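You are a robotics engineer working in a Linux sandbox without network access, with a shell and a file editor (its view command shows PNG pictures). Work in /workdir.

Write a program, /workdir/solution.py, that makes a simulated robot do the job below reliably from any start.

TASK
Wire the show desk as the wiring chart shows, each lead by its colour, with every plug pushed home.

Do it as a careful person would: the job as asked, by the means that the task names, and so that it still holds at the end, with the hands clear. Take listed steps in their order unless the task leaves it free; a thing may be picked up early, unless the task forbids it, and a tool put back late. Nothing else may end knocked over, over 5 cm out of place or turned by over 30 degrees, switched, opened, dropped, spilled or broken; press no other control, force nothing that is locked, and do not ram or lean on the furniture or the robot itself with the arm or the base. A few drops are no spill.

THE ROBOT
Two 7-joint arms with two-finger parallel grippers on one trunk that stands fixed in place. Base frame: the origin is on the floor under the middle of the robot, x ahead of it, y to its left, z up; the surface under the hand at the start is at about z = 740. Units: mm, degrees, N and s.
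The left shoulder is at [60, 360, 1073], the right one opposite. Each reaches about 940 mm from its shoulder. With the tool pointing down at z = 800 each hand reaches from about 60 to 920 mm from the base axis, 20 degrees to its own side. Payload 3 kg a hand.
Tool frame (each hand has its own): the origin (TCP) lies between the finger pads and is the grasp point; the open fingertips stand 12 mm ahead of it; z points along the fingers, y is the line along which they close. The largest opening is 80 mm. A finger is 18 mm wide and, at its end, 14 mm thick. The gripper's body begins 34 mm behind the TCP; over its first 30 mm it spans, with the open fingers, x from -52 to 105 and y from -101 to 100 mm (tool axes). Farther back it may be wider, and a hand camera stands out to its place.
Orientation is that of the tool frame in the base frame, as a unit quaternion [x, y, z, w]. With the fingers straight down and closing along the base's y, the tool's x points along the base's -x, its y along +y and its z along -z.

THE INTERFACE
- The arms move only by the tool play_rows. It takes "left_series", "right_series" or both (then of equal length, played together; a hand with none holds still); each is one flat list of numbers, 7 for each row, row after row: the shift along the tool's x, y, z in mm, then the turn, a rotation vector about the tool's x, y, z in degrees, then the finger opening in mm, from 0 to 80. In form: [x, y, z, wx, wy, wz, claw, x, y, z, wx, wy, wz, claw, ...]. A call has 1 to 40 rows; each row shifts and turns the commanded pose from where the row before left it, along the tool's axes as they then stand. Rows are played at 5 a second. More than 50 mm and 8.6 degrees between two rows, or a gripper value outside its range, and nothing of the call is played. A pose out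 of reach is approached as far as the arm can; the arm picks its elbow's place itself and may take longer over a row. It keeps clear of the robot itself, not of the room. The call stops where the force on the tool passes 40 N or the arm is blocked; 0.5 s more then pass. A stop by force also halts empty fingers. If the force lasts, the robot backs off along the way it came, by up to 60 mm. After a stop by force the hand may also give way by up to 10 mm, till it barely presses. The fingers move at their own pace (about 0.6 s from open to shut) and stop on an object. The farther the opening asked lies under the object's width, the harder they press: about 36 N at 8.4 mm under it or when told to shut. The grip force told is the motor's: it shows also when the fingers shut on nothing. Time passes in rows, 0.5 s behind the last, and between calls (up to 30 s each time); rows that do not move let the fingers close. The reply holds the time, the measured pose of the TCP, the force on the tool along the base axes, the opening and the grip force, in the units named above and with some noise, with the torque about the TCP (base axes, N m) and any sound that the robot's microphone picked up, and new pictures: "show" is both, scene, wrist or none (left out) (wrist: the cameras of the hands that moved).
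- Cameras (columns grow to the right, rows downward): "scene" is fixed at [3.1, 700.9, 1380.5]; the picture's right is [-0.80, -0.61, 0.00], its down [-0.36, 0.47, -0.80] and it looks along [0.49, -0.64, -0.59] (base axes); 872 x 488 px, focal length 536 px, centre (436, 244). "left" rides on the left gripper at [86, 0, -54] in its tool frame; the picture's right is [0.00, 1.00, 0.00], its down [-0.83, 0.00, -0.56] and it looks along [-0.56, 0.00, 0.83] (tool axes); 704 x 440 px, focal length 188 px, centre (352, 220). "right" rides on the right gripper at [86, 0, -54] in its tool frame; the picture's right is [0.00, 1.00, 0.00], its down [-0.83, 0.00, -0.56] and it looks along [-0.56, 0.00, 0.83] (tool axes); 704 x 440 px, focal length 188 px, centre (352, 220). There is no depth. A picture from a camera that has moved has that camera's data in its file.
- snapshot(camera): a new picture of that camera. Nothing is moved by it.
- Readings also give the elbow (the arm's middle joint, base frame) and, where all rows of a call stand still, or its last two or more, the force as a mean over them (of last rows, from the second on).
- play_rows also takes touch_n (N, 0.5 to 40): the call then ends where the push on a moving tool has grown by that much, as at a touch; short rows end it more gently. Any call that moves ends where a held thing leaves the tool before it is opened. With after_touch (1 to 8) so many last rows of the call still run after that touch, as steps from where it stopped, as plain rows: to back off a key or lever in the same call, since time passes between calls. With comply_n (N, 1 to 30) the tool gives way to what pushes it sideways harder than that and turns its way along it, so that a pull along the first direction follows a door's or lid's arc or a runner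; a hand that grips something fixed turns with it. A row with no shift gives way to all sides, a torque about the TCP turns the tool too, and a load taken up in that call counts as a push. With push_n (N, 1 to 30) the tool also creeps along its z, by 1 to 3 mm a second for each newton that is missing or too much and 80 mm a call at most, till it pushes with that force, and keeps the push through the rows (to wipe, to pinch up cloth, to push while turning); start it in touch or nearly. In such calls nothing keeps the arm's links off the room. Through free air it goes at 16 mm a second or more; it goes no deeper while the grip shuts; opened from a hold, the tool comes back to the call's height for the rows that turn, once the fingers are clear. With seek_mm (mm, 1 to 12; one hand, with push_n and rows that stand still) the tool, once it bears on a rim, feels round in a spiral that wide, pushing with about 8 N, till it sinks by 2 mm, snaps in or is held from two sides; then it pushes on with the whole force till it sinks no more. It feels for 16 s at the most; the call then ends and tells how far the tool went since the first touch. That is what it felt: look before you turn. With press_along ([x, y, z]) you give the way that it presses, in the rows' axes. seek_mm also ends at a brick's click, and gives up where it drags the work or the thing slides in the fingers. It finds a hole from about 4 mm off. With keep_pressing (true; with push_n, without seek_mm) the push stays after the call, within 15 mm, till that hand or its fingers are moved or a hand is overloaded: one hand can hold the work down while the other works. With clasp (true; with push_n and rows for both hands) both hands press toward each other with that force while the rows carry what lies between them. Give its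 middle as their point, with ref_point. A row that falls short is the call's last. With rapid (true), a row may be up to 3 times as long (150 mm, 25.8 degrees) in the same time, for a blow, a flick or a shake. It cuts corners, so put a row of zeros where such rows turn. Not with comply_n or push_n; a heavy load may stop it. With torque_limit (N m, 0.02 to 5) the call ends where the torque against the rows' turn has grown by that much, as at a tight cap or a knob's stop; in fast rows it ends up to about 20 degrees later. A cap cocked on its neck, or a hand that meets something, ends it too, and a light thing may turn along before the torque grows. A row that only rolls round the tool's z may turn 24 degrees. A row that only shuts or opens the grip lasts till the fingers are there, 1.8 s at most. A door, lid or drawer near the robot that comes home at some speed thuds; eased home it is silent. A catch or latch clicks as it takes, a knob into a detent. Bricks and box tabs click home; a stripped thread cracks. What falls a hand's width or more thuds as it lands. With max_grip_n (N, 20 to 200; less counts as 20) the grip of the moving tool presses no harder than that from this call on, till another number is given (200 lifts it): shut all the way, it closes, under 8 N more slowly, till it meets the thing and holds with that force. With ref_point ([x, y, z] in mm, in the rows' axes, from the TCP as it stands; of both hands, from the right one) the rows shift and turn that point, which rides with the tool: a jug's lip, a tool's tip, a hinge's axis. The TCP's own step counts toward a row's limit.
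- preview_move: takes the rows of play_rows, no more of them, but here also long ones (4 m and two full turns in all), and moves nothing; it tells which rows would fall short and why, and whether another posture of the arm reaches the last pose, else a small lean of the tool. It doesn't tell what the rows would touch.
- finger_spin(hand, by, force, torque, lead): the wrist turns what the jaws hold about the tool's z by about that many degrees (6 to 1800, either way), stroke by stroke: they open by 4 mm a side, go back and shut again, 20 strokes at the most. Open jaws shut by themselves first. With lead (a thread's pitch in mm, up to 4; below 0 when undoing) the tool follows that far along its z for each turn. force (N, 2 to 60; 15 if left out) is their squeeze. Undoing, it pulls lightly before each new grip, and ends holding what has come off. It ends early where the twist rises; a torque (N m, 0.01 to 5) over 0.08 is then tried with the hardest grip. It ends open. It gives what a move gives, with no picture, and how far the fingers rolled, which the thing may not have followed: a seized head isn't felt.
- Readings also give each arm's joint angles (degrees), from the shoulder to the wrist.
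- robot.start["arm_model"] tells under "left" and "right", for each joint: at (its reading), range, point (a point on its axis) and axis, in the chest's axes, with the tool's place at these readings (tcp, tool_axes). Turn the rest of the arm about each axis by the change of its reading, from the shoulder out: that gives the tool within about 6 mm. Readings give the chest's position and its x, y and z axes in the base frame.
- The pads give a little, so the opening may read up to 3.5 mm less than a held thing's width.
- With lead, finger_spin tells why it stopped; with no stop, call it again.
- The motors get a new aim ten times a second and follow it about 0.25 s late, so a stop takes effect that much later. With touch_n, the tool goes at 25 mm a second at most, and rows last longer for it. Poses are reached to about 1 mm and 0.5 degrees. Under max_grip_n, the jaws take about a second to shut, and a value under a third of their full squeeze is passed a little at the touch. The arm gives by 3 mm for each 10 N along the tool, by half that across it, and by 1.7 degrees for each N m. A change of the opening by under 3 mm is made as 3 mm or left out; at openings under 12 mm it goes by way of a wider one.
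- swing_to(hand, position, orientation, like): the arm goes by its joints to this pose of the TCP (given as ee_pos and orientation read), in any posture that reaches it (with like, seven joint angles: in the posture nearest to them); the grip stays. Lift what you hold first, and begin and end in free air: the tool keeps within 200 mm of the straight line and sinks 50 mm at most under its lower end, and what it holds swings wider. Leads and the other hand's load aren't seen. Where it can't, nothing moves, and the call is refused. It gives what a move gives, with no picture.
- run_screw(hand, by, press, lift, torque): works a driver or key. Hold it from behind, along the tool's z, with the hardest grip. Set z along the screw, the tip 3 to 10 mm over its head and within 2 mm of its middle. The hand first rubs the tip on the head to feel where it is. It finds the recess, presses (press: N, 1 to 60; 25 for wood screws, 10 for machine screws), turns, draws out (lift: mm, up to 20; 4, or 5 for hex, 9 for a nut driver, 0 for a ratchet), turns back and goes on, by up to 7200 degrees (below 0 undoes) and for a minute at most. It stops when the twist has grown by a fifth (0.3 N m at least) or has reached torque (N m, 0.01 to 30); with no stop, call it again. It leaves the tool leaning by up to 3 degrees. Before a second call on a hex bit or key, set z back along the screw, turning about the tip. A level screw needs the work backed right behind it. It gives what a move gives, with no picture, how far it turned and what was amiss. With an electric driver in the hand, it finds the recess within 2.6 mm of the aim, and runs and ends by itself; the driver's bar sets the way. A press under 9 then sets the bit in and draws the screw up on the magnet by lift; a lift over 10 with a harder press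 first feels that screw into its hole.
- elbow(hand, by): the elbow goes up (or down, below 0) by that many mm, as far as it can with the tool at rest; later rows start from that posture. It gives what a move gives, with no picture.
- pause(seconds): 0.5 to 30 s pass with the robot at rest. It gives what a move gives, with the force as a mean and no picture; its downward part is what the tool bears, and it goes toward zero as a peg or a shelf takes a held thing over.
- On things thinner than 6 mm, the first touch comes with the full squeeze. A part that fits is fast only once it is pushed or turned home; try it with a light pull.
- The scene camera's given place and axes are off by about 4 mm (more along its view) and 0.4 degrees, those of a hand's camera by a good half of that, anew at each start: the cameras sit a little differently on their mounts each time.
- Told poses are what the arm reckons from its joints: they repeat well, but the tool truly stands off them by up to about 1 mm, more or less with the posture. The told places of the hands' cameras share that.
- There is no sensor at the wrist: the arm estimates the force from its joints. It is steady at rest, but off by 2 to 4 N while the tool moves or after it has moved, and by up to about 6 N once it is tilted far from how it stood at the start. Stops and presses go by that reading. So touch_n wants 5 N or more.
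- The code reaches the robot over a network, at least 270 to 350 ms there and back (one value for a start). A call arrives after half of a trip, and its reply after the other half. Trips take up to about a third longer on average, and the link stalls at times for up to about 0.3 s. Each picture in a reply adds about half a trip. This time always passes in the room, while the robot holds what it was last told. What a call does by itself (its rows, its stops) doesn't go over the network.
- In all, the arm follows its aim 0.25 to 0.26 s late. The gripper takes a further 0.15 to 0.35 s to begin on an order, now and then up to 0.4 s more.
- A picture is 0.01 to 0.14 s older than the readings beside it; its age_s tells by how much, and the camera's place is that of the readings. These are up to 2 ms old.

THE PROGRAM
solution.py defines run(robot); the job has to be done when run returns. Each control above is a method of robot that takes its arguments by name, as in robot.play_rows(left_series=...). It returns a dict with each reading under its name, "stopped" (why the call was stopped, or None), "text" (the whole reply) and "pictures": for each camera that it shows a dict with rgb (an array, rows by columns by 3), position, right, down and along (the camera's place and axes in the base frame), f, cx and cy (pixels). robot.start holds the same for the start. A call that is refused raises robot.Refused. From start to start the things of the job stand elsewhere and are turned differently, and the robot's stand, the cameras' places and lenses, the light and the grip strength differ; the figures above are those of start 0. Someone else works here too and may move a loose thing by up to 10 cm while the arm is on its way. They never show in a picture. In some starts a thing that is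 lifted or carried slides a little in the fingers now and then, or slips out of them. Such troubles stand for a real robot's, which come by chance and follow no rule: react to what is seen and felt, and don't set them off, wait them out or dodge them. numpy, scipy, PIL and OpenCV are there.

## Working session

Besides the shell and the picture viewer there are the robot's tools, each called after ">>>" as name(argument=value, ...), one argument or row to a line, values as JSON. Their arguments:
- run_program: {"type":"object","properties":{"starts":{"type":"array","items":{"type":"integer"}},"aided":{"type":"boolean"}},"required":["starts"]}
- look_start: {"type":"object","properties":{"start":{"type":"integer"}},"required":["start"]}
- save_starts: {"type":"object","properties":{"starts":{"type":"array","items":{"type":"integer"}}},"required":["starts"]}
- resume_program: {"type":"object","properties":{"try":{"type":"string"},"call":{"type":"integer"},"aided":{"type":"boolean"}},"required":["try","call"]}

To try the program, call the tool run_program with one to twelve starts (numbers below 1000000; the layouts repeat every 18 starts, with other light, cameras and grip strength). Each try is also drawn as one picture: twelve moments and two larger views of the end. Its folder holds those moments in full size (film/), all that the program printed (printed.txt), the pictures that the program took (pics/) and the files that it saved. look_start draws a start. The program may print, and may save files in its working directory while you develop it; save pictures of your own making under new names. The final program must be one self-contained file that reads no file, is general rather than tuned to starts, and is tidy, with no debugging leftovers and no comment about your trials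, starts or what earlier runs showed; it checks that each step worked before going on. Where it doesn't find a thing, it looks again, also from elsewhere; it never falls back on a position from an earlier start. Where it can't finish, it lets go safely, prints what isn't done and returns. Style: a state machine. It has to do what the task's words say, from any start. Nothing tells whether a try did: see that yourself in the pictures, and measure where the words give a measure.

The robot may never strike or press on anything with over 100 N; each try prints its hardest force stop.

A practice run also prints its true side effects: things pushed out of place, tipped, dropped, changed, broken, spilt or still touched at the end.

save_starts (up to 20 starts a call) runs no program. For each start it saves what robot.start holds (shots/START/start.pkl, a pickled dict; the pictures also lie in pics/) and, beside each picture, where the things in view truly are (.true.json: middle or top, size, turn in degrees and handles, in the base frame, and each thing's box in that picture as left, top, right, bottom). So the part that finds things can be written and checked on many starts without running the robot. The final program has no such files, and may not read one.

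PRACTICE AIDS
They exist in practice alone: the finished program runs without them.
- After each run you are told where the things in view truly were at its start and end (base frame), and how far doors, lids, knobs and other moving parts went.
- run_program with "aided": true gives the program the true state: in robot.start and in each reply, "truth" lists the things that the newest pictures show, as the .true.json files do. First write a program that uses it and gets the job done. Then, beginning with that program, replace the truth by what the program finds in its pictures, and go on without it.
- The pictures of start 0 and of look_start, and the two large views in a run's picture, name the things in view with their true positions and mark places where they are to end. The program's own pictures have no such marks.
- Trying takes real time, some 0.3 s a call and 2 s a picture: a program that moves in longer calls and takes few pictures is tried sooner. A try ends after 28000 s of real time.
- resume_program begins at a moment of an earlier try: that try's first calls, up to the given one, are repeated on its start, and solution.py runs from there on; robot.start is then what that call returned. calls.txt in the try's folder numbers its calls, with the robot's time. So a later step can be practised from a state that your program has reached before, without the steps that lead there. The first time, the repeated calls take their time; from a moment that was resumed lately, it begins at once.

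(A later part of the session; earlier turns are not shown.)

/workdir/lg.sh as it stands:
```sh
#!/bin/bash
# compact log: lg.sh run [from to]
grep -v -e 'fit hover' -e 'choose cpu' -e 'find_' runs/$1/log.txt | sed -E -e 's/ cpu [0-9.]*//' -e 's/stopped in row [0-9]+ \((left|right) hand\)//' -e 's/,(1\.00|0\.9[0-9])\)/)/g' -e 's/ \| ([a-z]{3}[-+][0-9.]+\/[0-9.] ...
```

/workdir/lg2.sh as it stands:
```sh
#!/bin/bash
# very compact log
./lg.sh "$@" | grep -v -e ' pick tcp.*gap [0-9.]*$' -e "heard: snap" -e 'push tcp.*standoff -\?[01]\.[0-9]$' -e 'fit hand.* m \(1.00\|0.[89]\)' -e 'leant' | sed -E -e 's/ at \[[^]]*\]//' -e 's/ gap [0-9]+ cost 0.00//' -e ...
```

```bash
cd /workdir && for r in runs/021_*; do echo "${r#runs/} $(tail -2 $r/log.txt | head -1 | cut -d' ' -f1)s tugs=$(grep -c ' tug tcp' $r/log.txt) tip=$(grep -c 'tip_over tcp' $r/log.txt) repush=$(grep -c 'square_up tcp' $r/log.txt) lay=$(grep -c 'lay_down tcp' $r/log.txt) missed=$(grep -c 'pick tcp.*let_go' $r/log.txt) doubt=$(grep -c 'pick tcp.*survey' $r/log.txt) search=$(grep -c 'survey v.*-> survey' $r/log.txt) retry=$(grep -c 'push tcp.*lift' $r/log.txt)"; done; ./lg2.sh 021_start55 | grep -v short | cut -c1-150 | awk '$1+0>330 || $1=="!" || $1=="fit"' | head -80
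```

```text
021_start45 919.5s tugs=4 tip=0 repush=0 lay=0 missed=0 doubt=0 search=0 retry=0
021_start47 871.6s tugs=3 tip=0 repush=0 lay=1 missed=0 doubt=0 search=0 retry=0
021_start54 762.6s tugs=2 tip=0 repush=0 lay=0 missed=0 doubt=0 search=0 retry=0
021_start55 1348.3s tugs=7 tip=10 repush=1 lay=0 missed=0 doubt=0 search=0 retry=0
021_start56 871.0s tugs=1 tip=0 repush=0 lay=0 missed=0 doubt=0 search=6 retry=0
021_start57 775.6s tugs=1 tip=0 repush=1 lay=0 missed=0 doubt=0 search=0 retry=0
021_start58 890.9s tugs=0 tip=0 repush=1 lay=2 missed=0 doubt=0 search=0 retry=1
021_start59 992.1s tugs=6 tip=0 repush=1 lay=0 missed=0 doubt=0 search=1 retry=0
021_start61 1252.1s tugs=8 tip=0 repush=5 lay=0 missed=0 doubt=0 search=5 retry=0
021_start66 1465.4s tugs=8 tip=0 repush=9 lay=0 missed=1 doubt=1 search=5 retry=0
021_start68 1242.0s tugs=9 tip=0 repush=3 lay=0 missed=2 doubt=0 search=3 retry=0
021_start69 796.2s tugs=1 tip=0 repush=1 lay=0 missed=0 doubt=0 search=0 retry=0
354.2 v46 Om(-146,-95,5.6,-12) Od(-172,-152,6.3,-8) Km(-86,-19,5.2,28) Kd(-61,-75,5.6,26) Bm(-46,-253,7.4,-2)
354.2 > Bm try1 yaw -2 tilt 7 | Gm:X Gd:X Om:0.5 Od:0.5
400.3 v51 Om(-146,-95,6.0,-12) Od(-172,-152,6.6,-8) Km(-86,-19,5.6,28) Kd(-61,-75,6.1,26)
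400.3 > Km try1 yaw 28 | Gm:X Gd:X Om:0.5 Od:0.5 Kd:X
 fit hand [ 0.1 -0.9 0.4] [ 0. 1.7 -0.4] m 0.69 v 55
446.6 v56 Om(-147,-89,5.9,-29) Od(-168,-147,6.2,-25) Kd(-36,-74,5.9,23)
446.6 > Kd try1 yaw -1 gap 12 cost 1.20 TUG to [-263. -94.7 21.3] UNDER | Gm:X Gd:X Om:0.5 Kd:X -> tug
465.0 tug tcp [-263.1 -94.3 16.7] yaw -8.7 tilt 8.0 gap 2.6
481.4 v59 Om(-150,-79,5.8,-33) Od(-168,-147,6.1,-20) Kd(-74,-131,6.4,-21)
481.4 > Kd try2 yaw -21 tilt 7 gap 18 cost 0.18 UNDER | Gm:X Gd:X Om:0.3 Kd:0.2
518.0 push tcp [ -10.6 -253. 39.5] yaw 0.1 tilt 5.3 gap 11.6 standoff -2.8
532.3 v64 Om(-137,-93,6.0,-14) Od(-161,-152,6.1,-20)
532.3 > Od try1 yaw -20 tilt 9 gap 26 cost 0.54 RETREAT UNDER | Gm:X Gd:X Om:0.3 Od:0.5
567.7 push tcp [ -15. -163.1 45. ] yaw 0.0 tilt 6.3 gap 15.8 standoff -2.3
582.1 v69 Om(-86,-79,5.7,-8)
582.1 > Om try1 yaw -8 tilt 7 gap 22 cost 0.08 UNDER | Gm:X Gd:X Om:0.1
631.9 v74
647.8 v77 Gm(-26,340,6.9,-21) Gd(-59,372,5.7,-5,0.84)
647.8 > Gm try1 yaw 41 gap 19 cost 1.34 TUG to [-212.7 253.1 21.3] UNDER | Gm:X Gd:X -> tug
 ! 662.1 [-165.9 308.1 21.7] F [2.7, 1.4, 0.3] gap 3.0 [": TOUCH
662.1 tug tcp [-165.9 308.1 21.7] yaw 42.9 tilt 8.1 gap 3.0
679.7 v80 Yd(-14,397,30.7,3) Gm(-27,350,6.9,-9) Gd(-58,373,4.0,-2,0.77)
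679.7 > Yd try2 yaw 3 tilt 9 | Gm:X Gd:X
690.3 pick tcp [-16.2 397.9 37.8] yaw 3.0 tilt 9.1 gap 20.1 -> square_up
 ! 691.6 [-16.2 397.9 37.9] F [-0.1, 2.8, 0.2] gap 20.1 [": TOUCH
691.6 square_up tcp [-16.2 397.9 37.9] yaw 2.9 tilt 8.8 gap 20.1 -> push
 ! 699.7 [-15.2 399.1 38. ] F [0.4, 0.4, -1.0] gap 20.1 ['the left : [1.1, 1.1, 0.3]', ': sank; ']
717.0 v84 Gm(-27,351,7.0,-12) Gd(-57,373,5.3,0,0.89)
717.0 > Gd try1 yaw 56 gap 12 cost 2.06 TUG to [-222.3 234.3 21.3] UNDER | Gm:X Gd:X -> tug
734.7 tug tcp [-222. 234.4 15.8] yaw 77.2 tilt 7.9 gap 2.6
751.0 v87 Gm(-50,361,6.5,20) Gd(-87,367,5.9,35,0.84)
751.0 > Gm try2 yaw 36 tilt -10 gap 12 cost 3.01 TUG to [-234.3 356.4 21.6] UNDER | Gm:X Gd:X -> tug
 ! 761.5 [-123.6 343.1 18.6] F [0.0, 1.9, 0.9] gap 11.6 [": TOUCH
761.5 tug tcp [-123.6 343.1 18.6] yaw 36.3 tilt -9.9 gap 11.6
775.4 v90 Gm(-84,365,8.2,-157,0.72) Gd(-53,369,6.1,23)
775.4 > Gd try2 yaw 47 gap 12 cost 1.70 TUG to [-237.4 258.4 21.3] UNDER | Gm:X Gd:X -> tug
790.7 tug tcp [-237.2 258.8 16.1] yaw 47.3 tilt 8.1 gap 2.6
807.9 v93 Gm(-115,360,6.3,25) Gd(-60,370,6.1,29)
807.9 > Gm try3 yaw 25 tilt 7 gap 22 cost 0.58 UNDER | Gm:0.6 Gd:X
867.0 v98 Gd(-62,380,6.9,38)
867.0 > Gd try3 yaw -94 gap 12 cost 1.84 TUG to [-197.4 68.9 21.3] UNDER | Gd:X -> tug
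886.4 tug tcp [-198.3 68.4 16. ] yaw -74.4 tilt 7.8 gap 2.3
903.9 v101 Gd(-194,279,9.4,118,0.57)
903.9 > Gd try4 yaw -38 gap 12 cost 3.49 TUG to [-220.7 137.1 21.3] UNDER | Gd:X -> tug
 ! 913.1 [-166.1 232.8 19.5] F [0.8, 0.3, 1.1] gap 11.9 [": TOUCH
913.1 tug tcp [-166.1 232.8 19.5] yaw -37.7 tilt 7.8 gap 11.9
927.4 v104 Gd(-194,279,9.6,119)
927.4 > Gd try5 yaw 101 tilt 7 gap 32 cost 0.60 UNDER | Gd:0.6
940.5 pick tcp [-193. 275.8 18.6] yaw -258.6 tilt 7.3 gap 12.9 -> tip_over
 ! 949.7 [-174.1 374.8 19.3] F [0.0, 0.2, 0.0] gap 12.9 [": TOUCH
954.9 tip_over tcp [-174. 348.2 29.9] yaw -0.0 tilt 7.8 gap 30.0
969.6 v108 Gd(-159,360,8.7,53)
969.6 > Gd try6 yaw 53 tilt 4 UNDER
982.5 pick tcp [-160.4 357.2 14.7] yaw 53.1 tilt 4.7 gap 13.2 -> tip_over
 ! 990.5 [-173.1 377.6 20.8] F [0.3, -0.4, -0.9] gap 12.9 [": TOUCH
995.5 tip_over tcp [-172.6 404.3 30.6] yaw 0.2 tilt 8.1 gap 30.0
1010.0 v112 Gd(-164,407,7.9,61,0.86)
1010.0 > Gd try7 yaw 61 tilt 9 UNDER
1022.2 pick tcp [-165.4 403.9 15.2] yaw 61.0 tilt 8.7 gap 13.2 -> tip_over
1035.0 tip_over tcp [-172.9 337.3 26.1] yaw -0.1 tilt 7.8 gap 30.4
1049.4 v116 Gd(-158,346,8.7,47)
1049.4 > Gd try8 yaw 47 tilt 4 gap 22 cost 0.08 UNDER | Gd:0.1
1061.6 pick tcp [-160.8 344.5 14.6] yaw 47.2 tilt 4.2 gap 13.2 -> tip_over
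1074.0 tip_over tcp [-173.5 391.5 24.7] yaw 0.1 tilt 8.1 gap 30.4
1087.2 v120 Gd(-162,398,8.2,54)
1087.2 > Gd try9 yaw 54 UNDER
1099.5 pick tcp [-164.1 395.2 14.9] yaw 54.3 tilt 7.6 gap 13.2 -> tip_over
1111.9 tip_over tcp [-173.3 348.7 24.9] yaw 0.2 tilt 8.0 gap 30.4
1126.6 v124 Gd(-159,356,8.7,46)
1126.6 > Gd try10 yaw 46 tilt 4 UNDER
1138.6 pick tcp [-161.8 353.7 14.4] yaw 46.2 tilt 3.6 gap 13.2 -> tip_over
1151.4 tip_over tcp [-172.9 400.1 24.3] yaw -0.1 tilt 8.0 gap 30.4
1167.2 v128 Gd(-166,404,7.2,58,0.83)
1167.2 > Gd try11 yaw 58 tilt 9 UNDER
1179.3 pick tcp [-167.5 401.7 15.3] yaw 57.9 tilt 8.6 gap 13.2 -> tip_over
1196.5 tip_over tcp [-172.9 354.9 26.5] yaw -0.0 tilt 8.1 gap 30.4
1210.4 v132 Gd(-158,363,8.4,45)
1210.4 > Gd try12 yaw 45 tilt 4 UNDER
1222.4 pick tcp [-160.3 361.3 14.3] yaw 44.6 tilt 3.8 gap 13.2 -> tip_over
1234.9 tip_over tcp [-172.9 408.7 24.6] yaw -0.1 tilt 8.1 gap 30.4
```

```bash
cd /workdir && cat sv.py | head -40; python3 - <<'E'
import json
V=[json.loads(l) for l in open('/workdir/runs/021_start55/views.jsonl')]
last=None
for i,v in enumerate(V):
    T=[(t['centre'],t.get('yaw'),t.get('size')) for t in v['truth'] if 'green' in t['name']]
    if i>=86 and T!=last and T: print(i,v['tag'],T); last=T
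print(V[110]['truth'][:1])
E
```

```text
# usage: sv.py run out idx... [-c cols -s scale]
import sys,argparse
from dev import *
a=argparse.ArgumentParser();a.add_argument('run');a.add_argument('out');a.add_argument('idx',nargs='+',type=int);a.add_argument('-c',type=int,default=3);a.add_argument('-s',type=float,default=1);a.add_argument('--crop',default=None)
a=a.parse_args()
V=run_views(a.run)
ims=[]
for i in a.idx:
    im=np.ascontiguousarray(u8(mview(V[i]))[::-1,::-1])
    if a.crop:
        l,t,r,b=map(int,a.crop.split(',')); im=np.ascontiguousarray(im[t:b,l:r])
    if a.s!=1: im=cv2.resize(im,None,fx=a.s,fy=a.s,interpolation=cv2.INTER_AREA if a.s<1 else cv2.INTER_CUBIC)
    cv2.putText(im,f"{i} {V[i]['t']} {V[i]['tag']}",(3,12),0,0.42,(255,0,255),1,cv2.LINE_AA)
    ims.append(im)
sheet(ims,a.out,a.c,rot=False)
86 survey Yd [([538.0, 322.0, 747.0], -88.0, [16.0, 14.0, 51.0]), ([569.0, 300.0, 747.0], -101.0, [16.0, 14.0, 51.0])]
87 survey Gd [([508.0, 317.0, 747.0], -57.0, [16.0, 14.0, 51.0]), ([546.0, 311.0, 747.0], -70.0, [16.0, 14.0, 51.0])]
90 survey Gm [([510.0, 319.0, 747.0], -58.0, [16.0, 14.0, 51.0]), ([542.0, 318.0, 747.0], -67.0, [16.0, 14.0, 51.0])]
93 survey Gd [([480.0, 310.0, 747.0], -65.0, [16.0, 14.0, 51.0]), ([535.0, 320.0, 747.0], -62.0, [16.0, 14.0, 51.0])]
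97 carry Gm [([483.0, 51.0, 807.0], -90.0, [16.0, 14.0, 51.0]), ([533.0, 329.0, 748.0], -44.0, [16.0, 14.0, 51.0])]
98 survey Gm [([582.0, 52.0, 772.0], -90.0, [16.0, 14.0, 51.0]), ([533.0, 329.0, 748.0], 107.0, [16.0, 14.0, 51.0])]
101 survey Gd [([582.0, 52.0, 772.0], -90.0, [16.0, 14.0, 51.0]), ([429.0, 207.0, 784.0], -160.0, [16.0, 14.0, 51.0])]
102 survey Gd [([582.0, 52.0, 772.0], -90.0, [16.0, 14.0, 51.0]), ([400.0, 229.0, 748.0], -31.0, [16.0, 14.0, 51.0])]
104 survey Gd [([582.0, 52.0, 772.0], -90.0, [16.0, 14.0, 51.0]), ([399.0, 229.0, 748.0], -8.0, [16.0, 14.0, 51.0])]
108 survey Gd [([582.0, 52.0, 772.0], -90.0, [16.0, 14.0, 51.0]), ([436.0, 309.0, 749.0], -126.0, [16.0, 14.0, 51.0])]
112 survey Gd [([582.0, 52.0, 772.0], -90.0, [16.0, 14.0, 51.0]), ([431.0, 356.0, 749.0], -118.0, [16.0, 14.0, 51.0])]
116 survey Gd [([582.0, 52.0, 772.0], -90.0, [16.0, 14.0, 51.0]), ([437.0, 296.0, 749.0], -133.0, [16.0, 14.0, 51.0])]
120 survey Gd [([582.0, 52.0, 772.0], -90.0, [16.0, 14.0, 51.0]), ([433.0, 347.0, 749.0], -124.0, [16.0, 14.0, 51.0])]
124 survey Gd [([582.0, 52.0, 772.0], -90.0, [16.0, 14.0, 51.0]), ([436.0, 305.0, 749.0], -134.0, [16.0, 14.0, 51.0])]
128 survey Gd [([582.0, 52.0, 772.0], -91.0, [16.0, 14.0, 51.0]), ([429.0, 352.0, 749.0], -120.0, [16.0, 14.0, 51.0])]
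132 survey Gd [([582.0, 52.0, 772.0], -91.0, [16.0, 14.0, 51.0]), ([437.0, 312.0, 749.0], -135.0, [16.0, 14.0, 51.0])]
136 survey Gd [([582.0, 52.0, 772.0], -91.0, [16.0, 14.0, 51.0]), ([420.0, 362.0, 749.0], -114.0, [16.0, 14.0, 51.0])]
140 survey Gd [([582.0, 52.0, 772.0], -91.0, [16.0, 14.0, 51.0]), ([438.0, 302.0, 749.0], -136.0, [16.0, 14.0, 51.0])]
144 survey Gd [([582.0, 52.0, 772.0], -91.0, [16.0, 14.0, 51.0]), ([429.0, 349.0, 749.0], -122.0, [16.0, 14.0, 51.0])]
[{'name': 'yellow plug', 'centre': [580.0, 347.0, 772.0], 'size': [21.0, 12.0, 47.0], 'yaw': -89.0, 'tilt': 90, 'foot_top_z': [766.0, 778.0]}]
```

```bash
cd /workdir && python3 - <<'E'
import json
V=[json.loads(l) for l in open('/workdir/runs/021_start55/views.jsonl')]
for i in (93,98,108,112,116,120): print(i,[ {k:t[k] for k in t if k not in('name','size')} for t in V[i]['truth'] if 'green' in t['name']][-1])
E
python3 sv.py 021_start55 v/a.png 99 105 109 111 113 115 -c 2 -s 1
```

```text
93 {'centre': [535.0, 320.0, 747.0], 'yaw': -62.0, 'tilt': 90, 'foot_top_z': [740.0, 754.0]}
98 {'centre': [533.0, 329.0, 748.0], 'yaw': 107.0, 'tilt': 90, 'foot_top_z': [740.0, 756.0]}
108 {'centre': [436.0, 309.0, 749.0], 'yaw': -126.0, 'tilt': 84, 'foot_top_z': [739.0, 760.0]}
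112 {'centre': [431.0, 356.0, 749.0], 'yaw': -118.0, 'tilt': 86, 'foot_top_z': [739.0, 758.0]}
116 {'centre': [437.0, 296.0, 749.0], 'yaw': -133.0, 'tilt': 85, 'foot_top_z': [739.0, 759.0]}
120 {'centre': [433.0, 347.0, 749.0], 'yaw': -124.0, 'tilt': 86, 'foot_top_z': [739.0, 759.0]}
```

View /workdir/v/a.png

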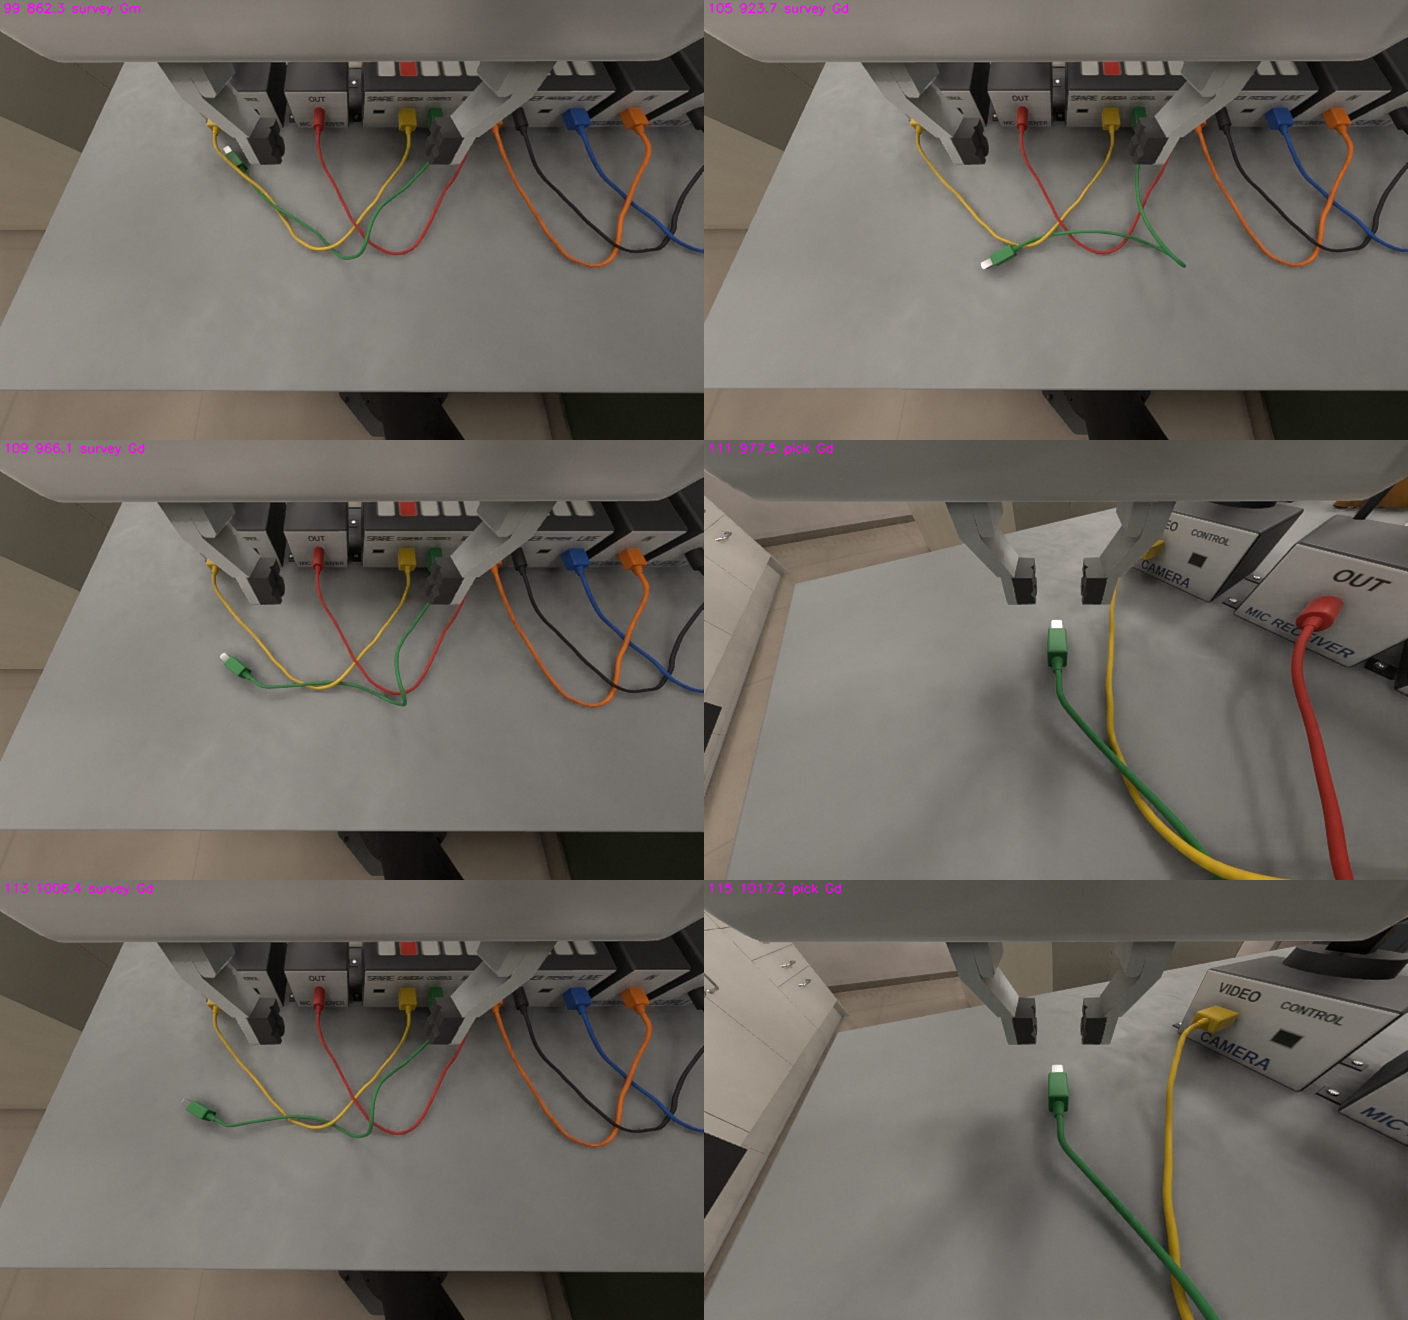

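```bash
cd /workdir && ./lg2.sh 021_start55 0 330 | grep -v short | cut -c1-170; cat t_plan.py | head -50
```

```text
81.0 v15 Om(-146,-95,5.9,-13) Od(-173,-151,7.3,-10) Km(-86,-18,5.1,28) Kd(-61,-74,5.5,26) Bm(-47,-250,7.6,-32) Bd(-79,-301,7.9,-32)
97.2 v18 Ym(-81,201,6.9,-3) Yd(-86,260,6.6,-7) Gm(-111,303,7.0,8) Gd(-105,361,6.5,11) Rm(-77,49,8.8,24) Rd(-102,103,8.4,24)
97.2 > Yd try1 yaw -7 tilt 6 | Om:0.5 Od:0.7 Bm:0.3
143.7 v23 Ym(-81,205,7.2,-38) Gm(-53,333,7.3,-44) Gd(-78,366,8.2,-41,0.77) Rm(-77,48,8.4,24) Rd(-102,103,8.1,24)
143.7 > Ym try1 yaw -38 | Gm:X Gd:0.6 Om:0.5 Od:0.7 Bm:0.3
194.1 v28 Gm(-26,340,6.7,-20) Gd(-59,372,5.6,-4,0.84) Rm(-77,49,8.6,23) Rd(-102,103,8.3,24)
194.1 > Rd try1 yaw 24 tilt 7 | Gm:X Gd:X Om:0.5 Od:0.7 Bm:0.3
242.7 v33 Gm(-26,340,6.8,-20) Gd(-59,372,5.7,-5,0.84) Rm(-76,60,9.0,-41)
242.7 > Rm try1 yaw -35 tilt 7 gap 26 cost 0.10 | Gm:X Gd:X Rm:0.1 Om:0.5 Od:0.7 Bm:0.3
276.9 push tcp [-13.8 66.1 38.5] yaw -0.2 tilt 2.9 gap 13.9 standoff -2.4
292.5 v38 Gm(-26,340,6.7,-20) Gd(-59,372,6.1,-5,0.84)
308.1 v41 Om(-146,-95,5.9,-12) Od(-173,-151,7.2,-10) Km(-87,-18,5.3,28) Kd(-61,-74,5.6,26) Bm(-47,-250,7.6,-32) Bd(-79,-301,7.7,-31)
308.1 > Bd try1 yaw -31 tilt 7 | Gm:X Gd:X Om:0.3 Od:X Bm:0.3
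# offline: rebuild a Job from logged surveys and show the plan.  usage: t_plan.py run leftIdx rightIdx [home ends]
from dev import *
SY=dict(Yd=392,Gd=347,Rd=256,Ym=136,Gm=98,Rm=60,Om=22,Km=-16,Bm=-92,Od=-169,Kd=-259,Bd=-349)
import re
CN=dict(Y='yellow',G='green',R='red',O='orange',K='black',B='blue')
def nm(e): return ('K' if e.colour=='black' else e.colour[0].upper())+e.name[0]
class FakeArm(Arm):
    def __init__(s,name): s.name=name; s.side=1 if name=='left' else -1; s.views=[]
    def off_by(s,p): return 0,0
    def rise(s,z): pass
    def park(s): pass
    def look(s,p): return s.views.pop(0)
def job(run,idxs):
    V=run_views(run); log=open(f'runs/{run}/log.txt').read()
    sy={n:float(y) for n,y in re.findall(r'([A-Z][md])(-?[0-9.]+)',([l for l in log.split('\n') if 'find_sockets' in l and 'survey' in l]+[''])[0])} or SY
    J=Job.__new__(Job); J.arms=[FakeArm('left'),FakeArm('right')]; J.ends=[]; J.cords={}; J.fresh=set(); J.arm=None
    for c in 'YGROKB':
        p=[End(CN[c],n,J.arms[c in 'OKB'],sy[c+n[0]]) for n in ('mixer','device')]; p[0].partner,p[1].partner=p[1],p[0]; J.ends+=p
    J.vs={}
    for i in idxs:
        line=[l for l in log.split('\n') if f'survey v{i} ' in l][0]
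        a=J.arms[V[i]['hand']=='right']; a.frame=level(*V[i]['frame']); a.views=[mview(m) for m in V[i:i+3]]; J.vs[a]=list(a.views)
        for e in J.ends:
            if nm(e)+'=' in line: e.home=True; e.tries=1
        J.arm=a; J.searches=2; J.survey()
    J.planner=Planner(J.ends,[e for e in J.ends if e.plug and not e.home],J.cords)
    return J
def draw(J,a,gs=(),s=1.5):
    im,f=ortho(J.vs[a],Area(a.side),s=s)
    for e in J.ends:
        if e.arm is a and e.plug and not e.home:
            poly(im,f(e.pose.out([[-14,-8,0],[14,-8,0],[22,0,0],[14,8,0],[-14,8,0]])),(255,255,255))
    for g in gs:
        for sd in (-1,1): poly(im,f(g.tool.out(box([-9,9],sd*(g.gap/2+np.array([0,14])),[12])[[0,1,3,2]])),(255,0,255))
        if g.path: poly(im,f(np.array([g.tool.p]+[p.p for p in g.path])),(0,255,255),False)
    return im
if __name__=='__main__':
    ims=[]
    for arg in sys.argv[1:]:
        run,idx=arg.split(':'); J=job(run,list(map(int,idx.split(','))))
        t=time.time(); P=J.planner; c=P.costs(); print(arg,' '.join(f"{nm(e)}:{c[e]:.2f}/"+(f"{P.grasps[e].cost:.1f}" if P.grasps[e] else 'X') for e in sorted(c,key=c.get)),'%.1fs'%(time.time()-t))
        for a in J.cords:
            gs=[]
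            for e in P.loose:
                if e.arm is a:
                    g=P.grasps[e]
                    if not g:
                        t=time.time(); g=plan_tug(e,J.cords[a],P.solids(e)); print('  tug',nm(e),g and (g.tool.p,g.path[-1].p,round(wrap(facing(g.tool))),round(wrap(facing(g.path[-1]))),round(-g.tool.pitch),round(g.cost,2)),'%.1fs'%(time.time()-t))
                    if g: gs.append(g)
            im=draw(J,a,gs,1.3); cv2.putText(im,arg,(3,12),0,.45,(255,0,255),1); ims.append(im)
```

```bash
cd /workdir && python3 t_plan.py 021_start55:18 021_start55:23 021_start55:28 021_start61:18 021_start55:98 021_start55:108 | cut -c1-140
```

```text
021_start55:18 Gm:1.24/0.0 Yd:1.27/0.0 Ym:1.37/0.0 Gd:1.59/0.0 Rd:2.07/0.0 Rm:2.24/0.0 0.1s
021_start55:23 Ym:2.60/0.0 Gd:3.74/0.6 Rd:3.97/0.0 Rm:3.98/0.0 Gm:4.16/X 0.2s
  tug Gm (array([-109.3,  394.9,   14.6]), array([-235.9,  314.6,   21.6]), -44, 20, -10, np.float64(3.26)) 0.5s
021_start55:28 Rd:2.45/0.0 Rm:2.62/0.0 Gm:2.81/X Gd:2.81/X 0.1s
  tug Gm (array([-202.2,  277.6,   14.6]), array([-262.9,  329.7,   21.6]), -4, -18, -10, np.float64(2.16)) 0.6s
  tug Gd (array([-132.2,  375.1,   14.6]), array([-242.1,  379.6,   21.6]), 12, 12, -10, np.float64(0.61)) 0.7s
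021_start61:18 Yd:2.43/0.0 Gm:2.57/0.0 Ym:2.57/X Gd:2.96/0.0 Rd:3.00/0.6 Rm:3.44/0.0 0.1s
  tug Ym (array([-175.3,  180.9,   14.3]), array([-208.7,  191.5,   21.3]), -18, -18, 8, np.float64(0.3)) 0.6s
021_start55:98 Gd:1.00/X 0.0s
  tug Gd (array([-197.2,  218.9,   14.3]), array([-197.4,   68.9,   21.3]), -94, -74, 8, np.float64(1.84)) 0.7s
021_start55:108 Gd:0.00/0.0 0.0s
```

View /workdir/v/a.png

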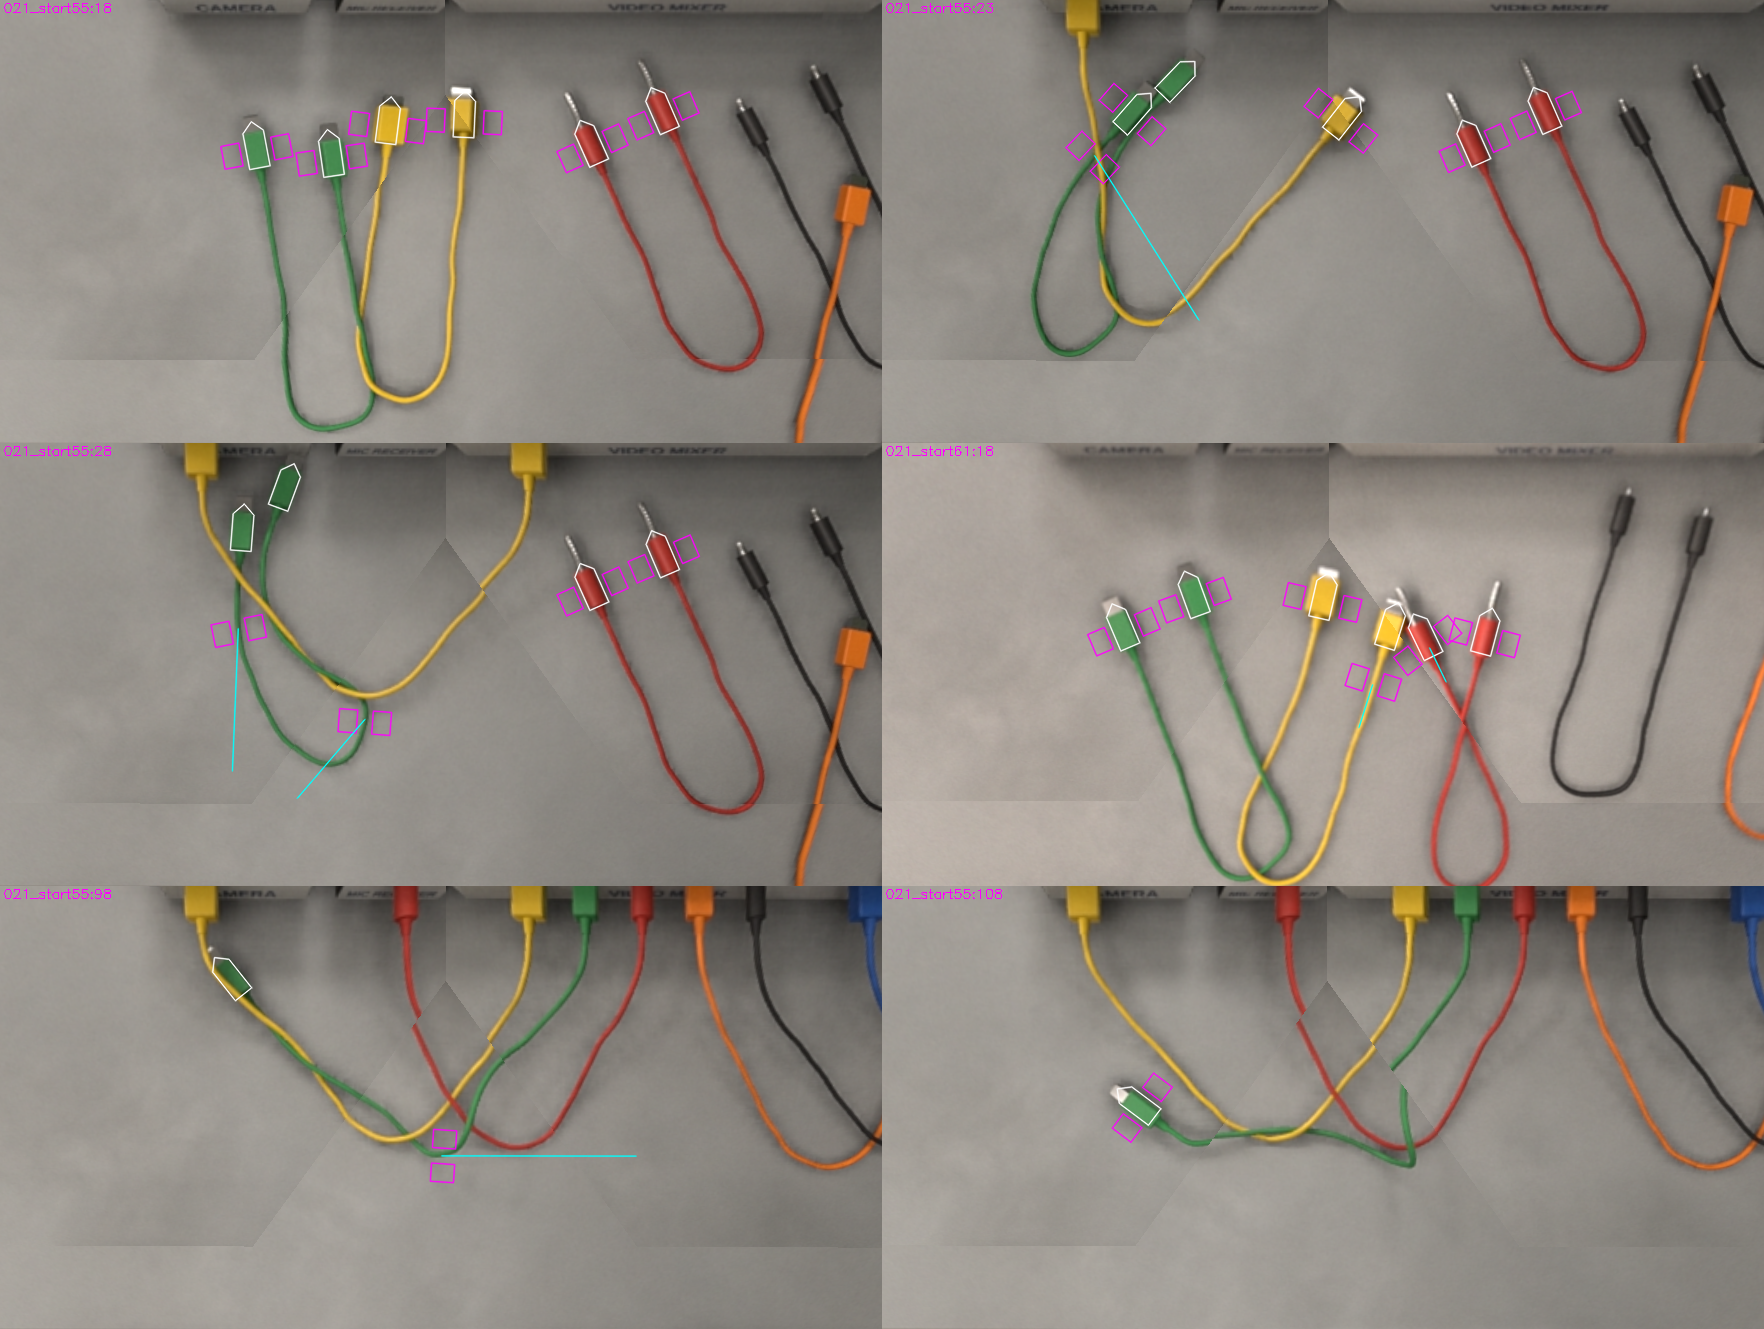

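```bash
cd /workdir && for r in runs/0{09,10,11,12,13,14,15,16,17,21}_start*; do [ -f $r/log.txt ] || continue; n=${r##*start}; l=$((n%18)); if [ $l = 1 ] || [ $l = 7 ] || [ $l = 12 ]; then echo "L$l ${r#runs/} $(grep ' choose [A-Z]' $r/log.txt | awk '{printf "%s%s ", $3, ($NF=="tug"?"~":"")}') tip=$(grep -c 'tip_over tcp' $r/log.txt) $(tail -1 $r/log.txt)"; fi; done | sort; python3 - <<'E'
import json,glob
for f in sorted(glob.glob('/workdir/runs/*/views.jsonl')):
    s=set()
    for l in open(f):
        for t in json.loads(l).get('truth',[]):
            if t['centre'][2]>770 and t['centre'][2]<774 and t.get('yaw',0)>80 and t['yaw']<100 and 'red' not in t['name'] and 'black' not in t['name']: s.add(t['name'])
    if s: print(f,s)
E
```

```text
L1 010_start1 Yd Ym Rd Rm Bd Bm Km Kd~ Kd Od Om Gm~ Gm Gm~ Gm Gd~ Gd  tip=0 END []
L1 015_start19 Gm Bd Bm Km Kd~ Kd Od Om Gd Yd Ym Rd Rm  tip=0 END []
L1 021_start55 Yd Ym Rd Rm Bd Bm Km Kd~ Kd Od Om Gm~ Yd Gd~ Gm~ Gd~ Gm Gd~ Gd~ Gd Gd Gd Gd Gd Gd Gd Gd Gd Gd  tip=10 END ['Gd']
L12 010_start12 Yd Ym Gd Gm Rm Rd~ Om Od Rd Bd Bm~ Bm Km Kd  tip=0 END []
L12 015_start30 Yd Ym Rd Rm Gm Gd Om Od Kd Km~ Km Bd Bm Bd Bd  tip=0 END []
L12 017_start48 Yd Ym Rd Rm Gm Gd~ Gd Om Od Kd Km~ Km Bd Bm~ Km Kd Bm~ Km Bm~ Od Kd Bm Bm~ Kd Bm~ Bm  tip=0 END []
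L12 021_start66 Yd Ym Rd Rm Gm Gd~ Gm Om Od Kd Km~ Km Bd Bm~ Od Bm~ Od Bd Gd~ Gd Bm~ Kd Km Bd Bm~ Bm Km Kd Bm Bm~ Bm  tip=0 END []
L7 010_start7 Yd Ym Rd Rm Om Od Bm Bd Kd Km~ Gm~ Gd Gd~ Gm Gm~ Gm Gd Gm~ Gd~ Gd~ Gd Gm~ Gm~ Km~ Km Gm~ Gm~ Gm~ Gm~ Gm Gm Gm~  tip=0 END ['Gm']
L7 015_start25 Yd Ym Rd Rm Gm~ Gd Om Od Bm Bd Kd Km~ Km Gm  tip=0 END []
L7 017_start43 Yd Ym Rd Rm Ym Om Od Bm Bd Kd~ Km~ Kd Km~ Km Gm~ Yd Gd~ Gm~ Gd~ Gm~ Gd~ Yd Gd~ Yd Gd~ Gd Gm~ Gm~ Gm~ Gm  tip=0 END []
L7 021_start61 Yd Ym Rd Rm Gd Gm~ Om Od Bm Bd Om~ Bd Om Kd Km~ Gm~ Gm~ Yd Gm~ Yd Gd Gm~ Gm Km~ Km  tip=0 END []
/workdir/runs/010_start13/views.jsonl {'green plug'}
/workdir/runs/014_start13/views.jsonl {'green plug'}
/workdir/runs/015_start31/views.jsonl {'green plug'}
```

```bash
cd /workdir && ./lg2.sh 021_start66 | grep -v -e short -e 'square_up tcp' -e 'pick tcp.*square_up' -e 'sank' | awk '$1+0>400 || $1=="!" || $1=="fit"' | cut -c1-150 | sed -e 's/the force on the tool passed its limit.*/LIMIT/' | head -90
```

```text
415.7 v53 Om(-181,-127,4.9,21) Od(-160,-183,5.3,20) Km(-129,6,5.2,3) Kd(-125,-54,5.4,4) Bm(-156,-278,6.2,-16) Bd(-198,-324,5.9,-13)
415.7 > Om try1 yaw 21 tilt 9 | Gd:X Km:0.3
462.1 v58 Od(-115,-209,6.3,-34) Km(-125,-55,5.8,4) Kd? Bm(-166,-255,7.0,-73) Bd(-210,-300,6.7,-67) -> survey
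474.8 v61 Od(-115,-209,6.1,-34) Km(-125,-54,5.7,4) Kd? Bm(-166,-255,8.2,-73) Bd(-210,-300,6.5,-68) -> survey
487.5 v64 Od(-115,-209,6.2,-34) Km(-125,-55,6.1,4) Kd(-142,2,6.5,-0,0.00) Bm(-166,-256,6.9,-74) Bd(-210,-300,6.5,-68)
487.5 > Od try1 yaw -34 UNDER | Gd:X Kd:X
535.1 v69 Km(-125,-54,5.6,4) Kd? Bm(-151,-283,7.0,-79) Bd(-212,-291,6.4,-74) -> survey
546.9 v72 Km(-130,6,5.9,4,0.88) Kd(-125,-54,5.2,4) Bm(-151,-283,7.4,-79) Bd(-212,-291,5.9,-74)
546.9 > Kd try1 yaw 4 UNDER | Gd:X Km:X
588.8 push tcp [ -9.6 -264.3 40.9] yaw -0.0 tilt 2.3 gap 11.6 standoff -7.1
603.4 v77 Km(-51,40,6.4,57) Bm(-150,-286,7.1,-80) Bd(-211,-291,6.5,-74)
603.4 > Km try1 yaw 57 gap 12 cost 0.67 TUG to [-188.4 -162.1 21.3] UNDER | Gd:X Km:X Bd:0.0 -> tug
623.8 tug tcp [-187.7 -162.2 17.1] yaw 56.8 tilt 8.1 gap 2.7
638.1 v80 Km(-133,-85,7.1,58) Bm(-149,-295,7.1,-76) Bd(-214,-302,6.8,-81,0.89)
638.1 > Km try2 yaw 58 tilt 5 UNDER | Gd:X Bd:X
 fit hand [ 0. -0.5 0.4] [-0. 0.2 0.8] m 0.50 v 84
676.3 push tcp [ -9.3 -20.9 38.8] yaw 0.2 tilt 2.7 gap 12.0 standoff -7.5
689.6 v85 Bm(-150,-292,7.1,-79) Bd(-214,-301,6.6,-81)
689.6 > Bd try1 yaw -81 tilt 10 gap 30 cost 0.05 RETREAT | Gd:X Bd:0.0
738.1 v90 Bm(-77,-276,8.3,-76)
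738.1 > Bm try1 yaw -60 gap 12 cost 1.39 TUG to [-199. -80.9 21.3] UNDER | Gd:X Bm:X -> tug
 ! 755.9 [-178. -105.9 21.6] F [1.2, -0.9, 1.0] gap 2.5 [": TOUCH
755.9 tug tcp [-178. -105.9 21.6] yaw -44.8 tilt 8.0 gap 2.5
771.1 v93 Od(-15,-173,33.6,-4) Bm(-66,-135,15.4,-25)
771.1 > Od try2 yaw -4 tilt 4 UNDER | Gd:X Bm:X
808.6 v97 Bm(-66,-137,16.8,-21,0.75)
808.6 > Bm try2 yaw -29 gap 12 cost 1.90 TUG to [-206.9 -141. 21.3] UNDER | Gd:X Bm:X -> tug
 ! 819.2 [-139.3 -97.9 17. ] F [-1.8, -0.9, 3.0] gap 12.0 [": TOUCH
820.8 tug tcp [-139.3 -99. 17. ] yaw -29.3 tilt 8.0 gap 0.0
 ! 827.5 [-46.9 -84.7 148.8] F [-1.4, -8.7, -7.7] gap 21.9 [': LIMIT
834.9 v100 Od(-12,-170,30.0,-8,0.81) Bm? -> survey
846.3 v103 Od(-18,-172,33.4,-8) Bm? Bd(-15,-354,33.0,-0,0.86) -> survey
857.6 v106 Od(-17,-172,32.6,-9) Bm(-15,-95,7.4,72) Bd(-14,-355,32.0,0)
857.6 > Od try3 yaw -9 tilt 6 UNDER | Gd:X Bm:X
902.6 v110 Bm(-16,-96,6.3,74) Bd(-14,-355,32.3,-1)
902.6 > Bd try2 yaw -1 tilt 7 | Gd:X Bm:X
939.3 v114 Bm(-16,-96,6.5,74)
956.2 v117 Gd(-158,247,7.1,64)
956.2 > Gd try2 yaw 64 gap 12 cost 1.17 TUG to [-238.8 81.3 21.3] UNDER | Gd:X Bm:X -> tug
974.4 tug tcp [-238.8 81.1 16.6] yaw 63.8 tilt 7.8 gap 2.9
991.3 v120 Gd(-232,189,7.0,76)
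991.3 > Gd try3 yaw 76 | Bm:X
1043.0 v125
1058.4 v128 Bm(-16,-96,6.4,73)
1058.4 > Bm try3 yaw 51 gap 19 cost 1.58 TUG to [-189.2 -172.7 21.3] UNDER | Bm:X -> tug
 ! 1074.6 [-182.5 -174. 23.2] F [4.1, -3.8, 0.6] gap 2.7 [": TOUCH
1074.6 tug tcp [-182.5 -174. 23.2] yaw 44.3 tilt 8.4 gap 2.7
1091.2 v131 Kd(-14,-264,32.4,-4) Bm(-104,-164,10.6,108,0.58) Bd(-15,-354,32.3,-4)
1091.2 > Kd try2 yaw -4 tilt 7 | Bm:X
1129.7 v135 Km(-14,-22,31.8,3,0.80) Bm(-104,-164,10.3,108,0.57) Bd(-15,-354,32.4,-4)
1129.7 > Km try3 yaw 3 gap 18 cost 0.08 UNDER | Km:0.1 Bm:X
1167.8 v139 Bm(-105,-164,11.8,102,0.59) Bd(-15,-354,31.8,-4)
1167.8 > Bd try3 yaw -4 tilt 7 | Bm:0.7
1203.4 v143 Bm(-105,-165,11.9,107,0.58)
1203.4 > Bm try4 yaw -5 gap 25 cost 2.47 TUG to [-194.8 -305.3 21.3] UNDER | Bm:X -> tug
 ! 1219.4 [-140.7 -261.1 22.1] F [1.6, -0.2, -0.6] gap 3.0 [": TOUCH
1219.4 tug tcp [-140.7 -261.1 22.1] yaw -64.5 tilt 8.2 gap 3.0
 ! 1226.2 [ -60.6 -293.3 122.5] F [1.2, 16.9, -8.4] gap 1.9 ['stopped (right hand): LIMIT
 ! 1227.4 [ -57.4 -281.8 124.5] F [2.4, 18.9, -2.4] gap 20.7 [': LIMIT
 ! 1229.2 [-124. -230.1 137.4] F [20.4, -3.6, -23.6] gap 12.5 ['stopped (right hand): LIMIT
 ! 1230.4 [-128.8 -226.1 137.9] F [23.4, 0.3, -18.3] gap 37.6 [': LIMIT
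1234.7 v146 Bm(-139,-220,6.1,67,0.77)
1234.7 > Bm try5 yaw 67 tilt 16
1241.6 pick tcp [-140.1 -222.6 62.8] yaw 66.9 tilt 16.2 gap 29.6 -> survey
1254.6 v150 Km(-15,-22,31.7,2,0.80) Kd(-15,-265,31.3,2) Bm(-139,-218,8.2,67,0.82)
1254.6 > Km try4 yaw 2 tilt 7 gap 18 cost 0.08 UNDER | Km:0.1
1293.1 v154 Kd(-15,-265,31.4,1) Bm(-139,-218,8.2,67,0.78)
1293.1 > Kd try3 yaw 1 tilt 10 UNDER
1315.3 push tcp [ -14.9 -264.2 39.9] yaw -0.6 tilt 5.5 gap 11.8 standoff -2.0
1332.2 v158 Bm(-139,-218,8.2,68,0.82)
1332.2 > Bm try6 yaw 68 tilt 9 gap 30 cost 0.10 UNDER | Bm:0.1
1359.4 v162 Bm(-139,-218,8.2,68,0.82)
1359.4 > Bm try7 yaw 76 gap 12 cost 0.93 TUG to [-158. -418.4 21.3] UNDER | Bm:0.2 -> tug
1378.6 tug tcp [-158.2 -419.3 16.2] yaw -266.1 tilt 8.1 gap 2.7
1394.9 v165 Bm(-200,-335,7.5,112,0.78)
1394.9 > Bm try8 yaw 106 tilt 9 gap 32 cost 0.10 | Bm:0.1
1445.6 v170
1460.8 v173
1465.4 finish -> None
```

```bash
cd /workdir && grep -E '^(81[5-9]|82[0-9]|83[0-5]|121[5-9]|122[0-9]|123[0-5])\.' runs/021_start66/joints.txt | cut -c1-60; grep -E ' (819|82[0-9]|1219|122[0-9])\.[0-9] s' runs/021_start66/calls.txt | tr '\n' ';'; python3 sv.py 021_start66 v/a.png 98 100 101 144 146 147 148 171 -c 2 -s 1
```

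```text
816.0 r tug [ 556 -188  804] t8 y-29 q [ 36  25 -15 135   0 
819.2 r tug [ 556 -188  757] t8 y-29 q [ 34  32 -13 133   2 
820.8 r tug [ 556 -189  757] t8 y-29 q [ 34  32 -13 133   2 
822.3 r let_go [ 556 -189  757] t8 y-29 q [ 34  32 -13 133  
824.0 r let_go [ 555 -190  829] t8 y-29 q [ 38  21 -17 136  
826.2 r survey [ 649 -170  891] t-19 y-1 q [16 35  1 93  4 7
827.5 r survey [ 648 -175  889] t-19 y-0 q [16 34  1 94  3 7
829.6 r survey [ 546 -305  900] t-18 y0 q [  9  14  -3 126  
831.7 r survey [ 546 -306  900] t-18 y0 q [  9  14  -3 126  
833.6 r survey [ 651 -451  900] t-18 y0 q [ -4  30  -4 100  
834.9 r survey [ 650 -450  900] t-18 y0 q [ -4  30  -4 100  
1219.4 r tug [ 555 -352  762] t8 y-64 q [ 29  30 -22 138  17
1221.1 r let_go [ 557 -351  762] t8 y-65 q [ 30  31 -23 137 
1222.8 r let_go [ 561 -350  826] t8 y-64 q [ 37  21 -32 139 
1223.8 r survey [ 561 -350  830] t8 y-64 q [ 37  20 -32 139 
1226.2 r survey [ 635 -384  862] t-13 y-14 q [  8  28 -10 11
1227.4 r survey [ 638 -372  864] t-15 y-9 q [  7  29  -9 108
1229.2 r survey [ 572 -320  877] t-16 y-1 q [  9  19  -5 122
1230.4 r survey [ 567 -316  878] t-16 y1 q [  9  18  -5 123 
1232.6 r survey [ 650 -160  900] t-18 y0 q [17 34  0 93  5 7
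1234.7 r survey [ 650 -160  901] t-18 y0 q [17 34  0 93  5 7
352 819.2 s play_rows;353 820.8 s play_rows;354 822.3 s play_rows;355 824.0 s play_rows;356 826.2 s swing_to;357 827.5 s play_rows;358 829.6 s swing_to;520 1219.4 s play_rows;521 1221.1 s play_rows;522 1222.8 s play_rows;523 1223.8 s play_rows;524 1226.2 s swing_to;525 1227.4 s play_rows;526 1229.2 s swing_to;
```

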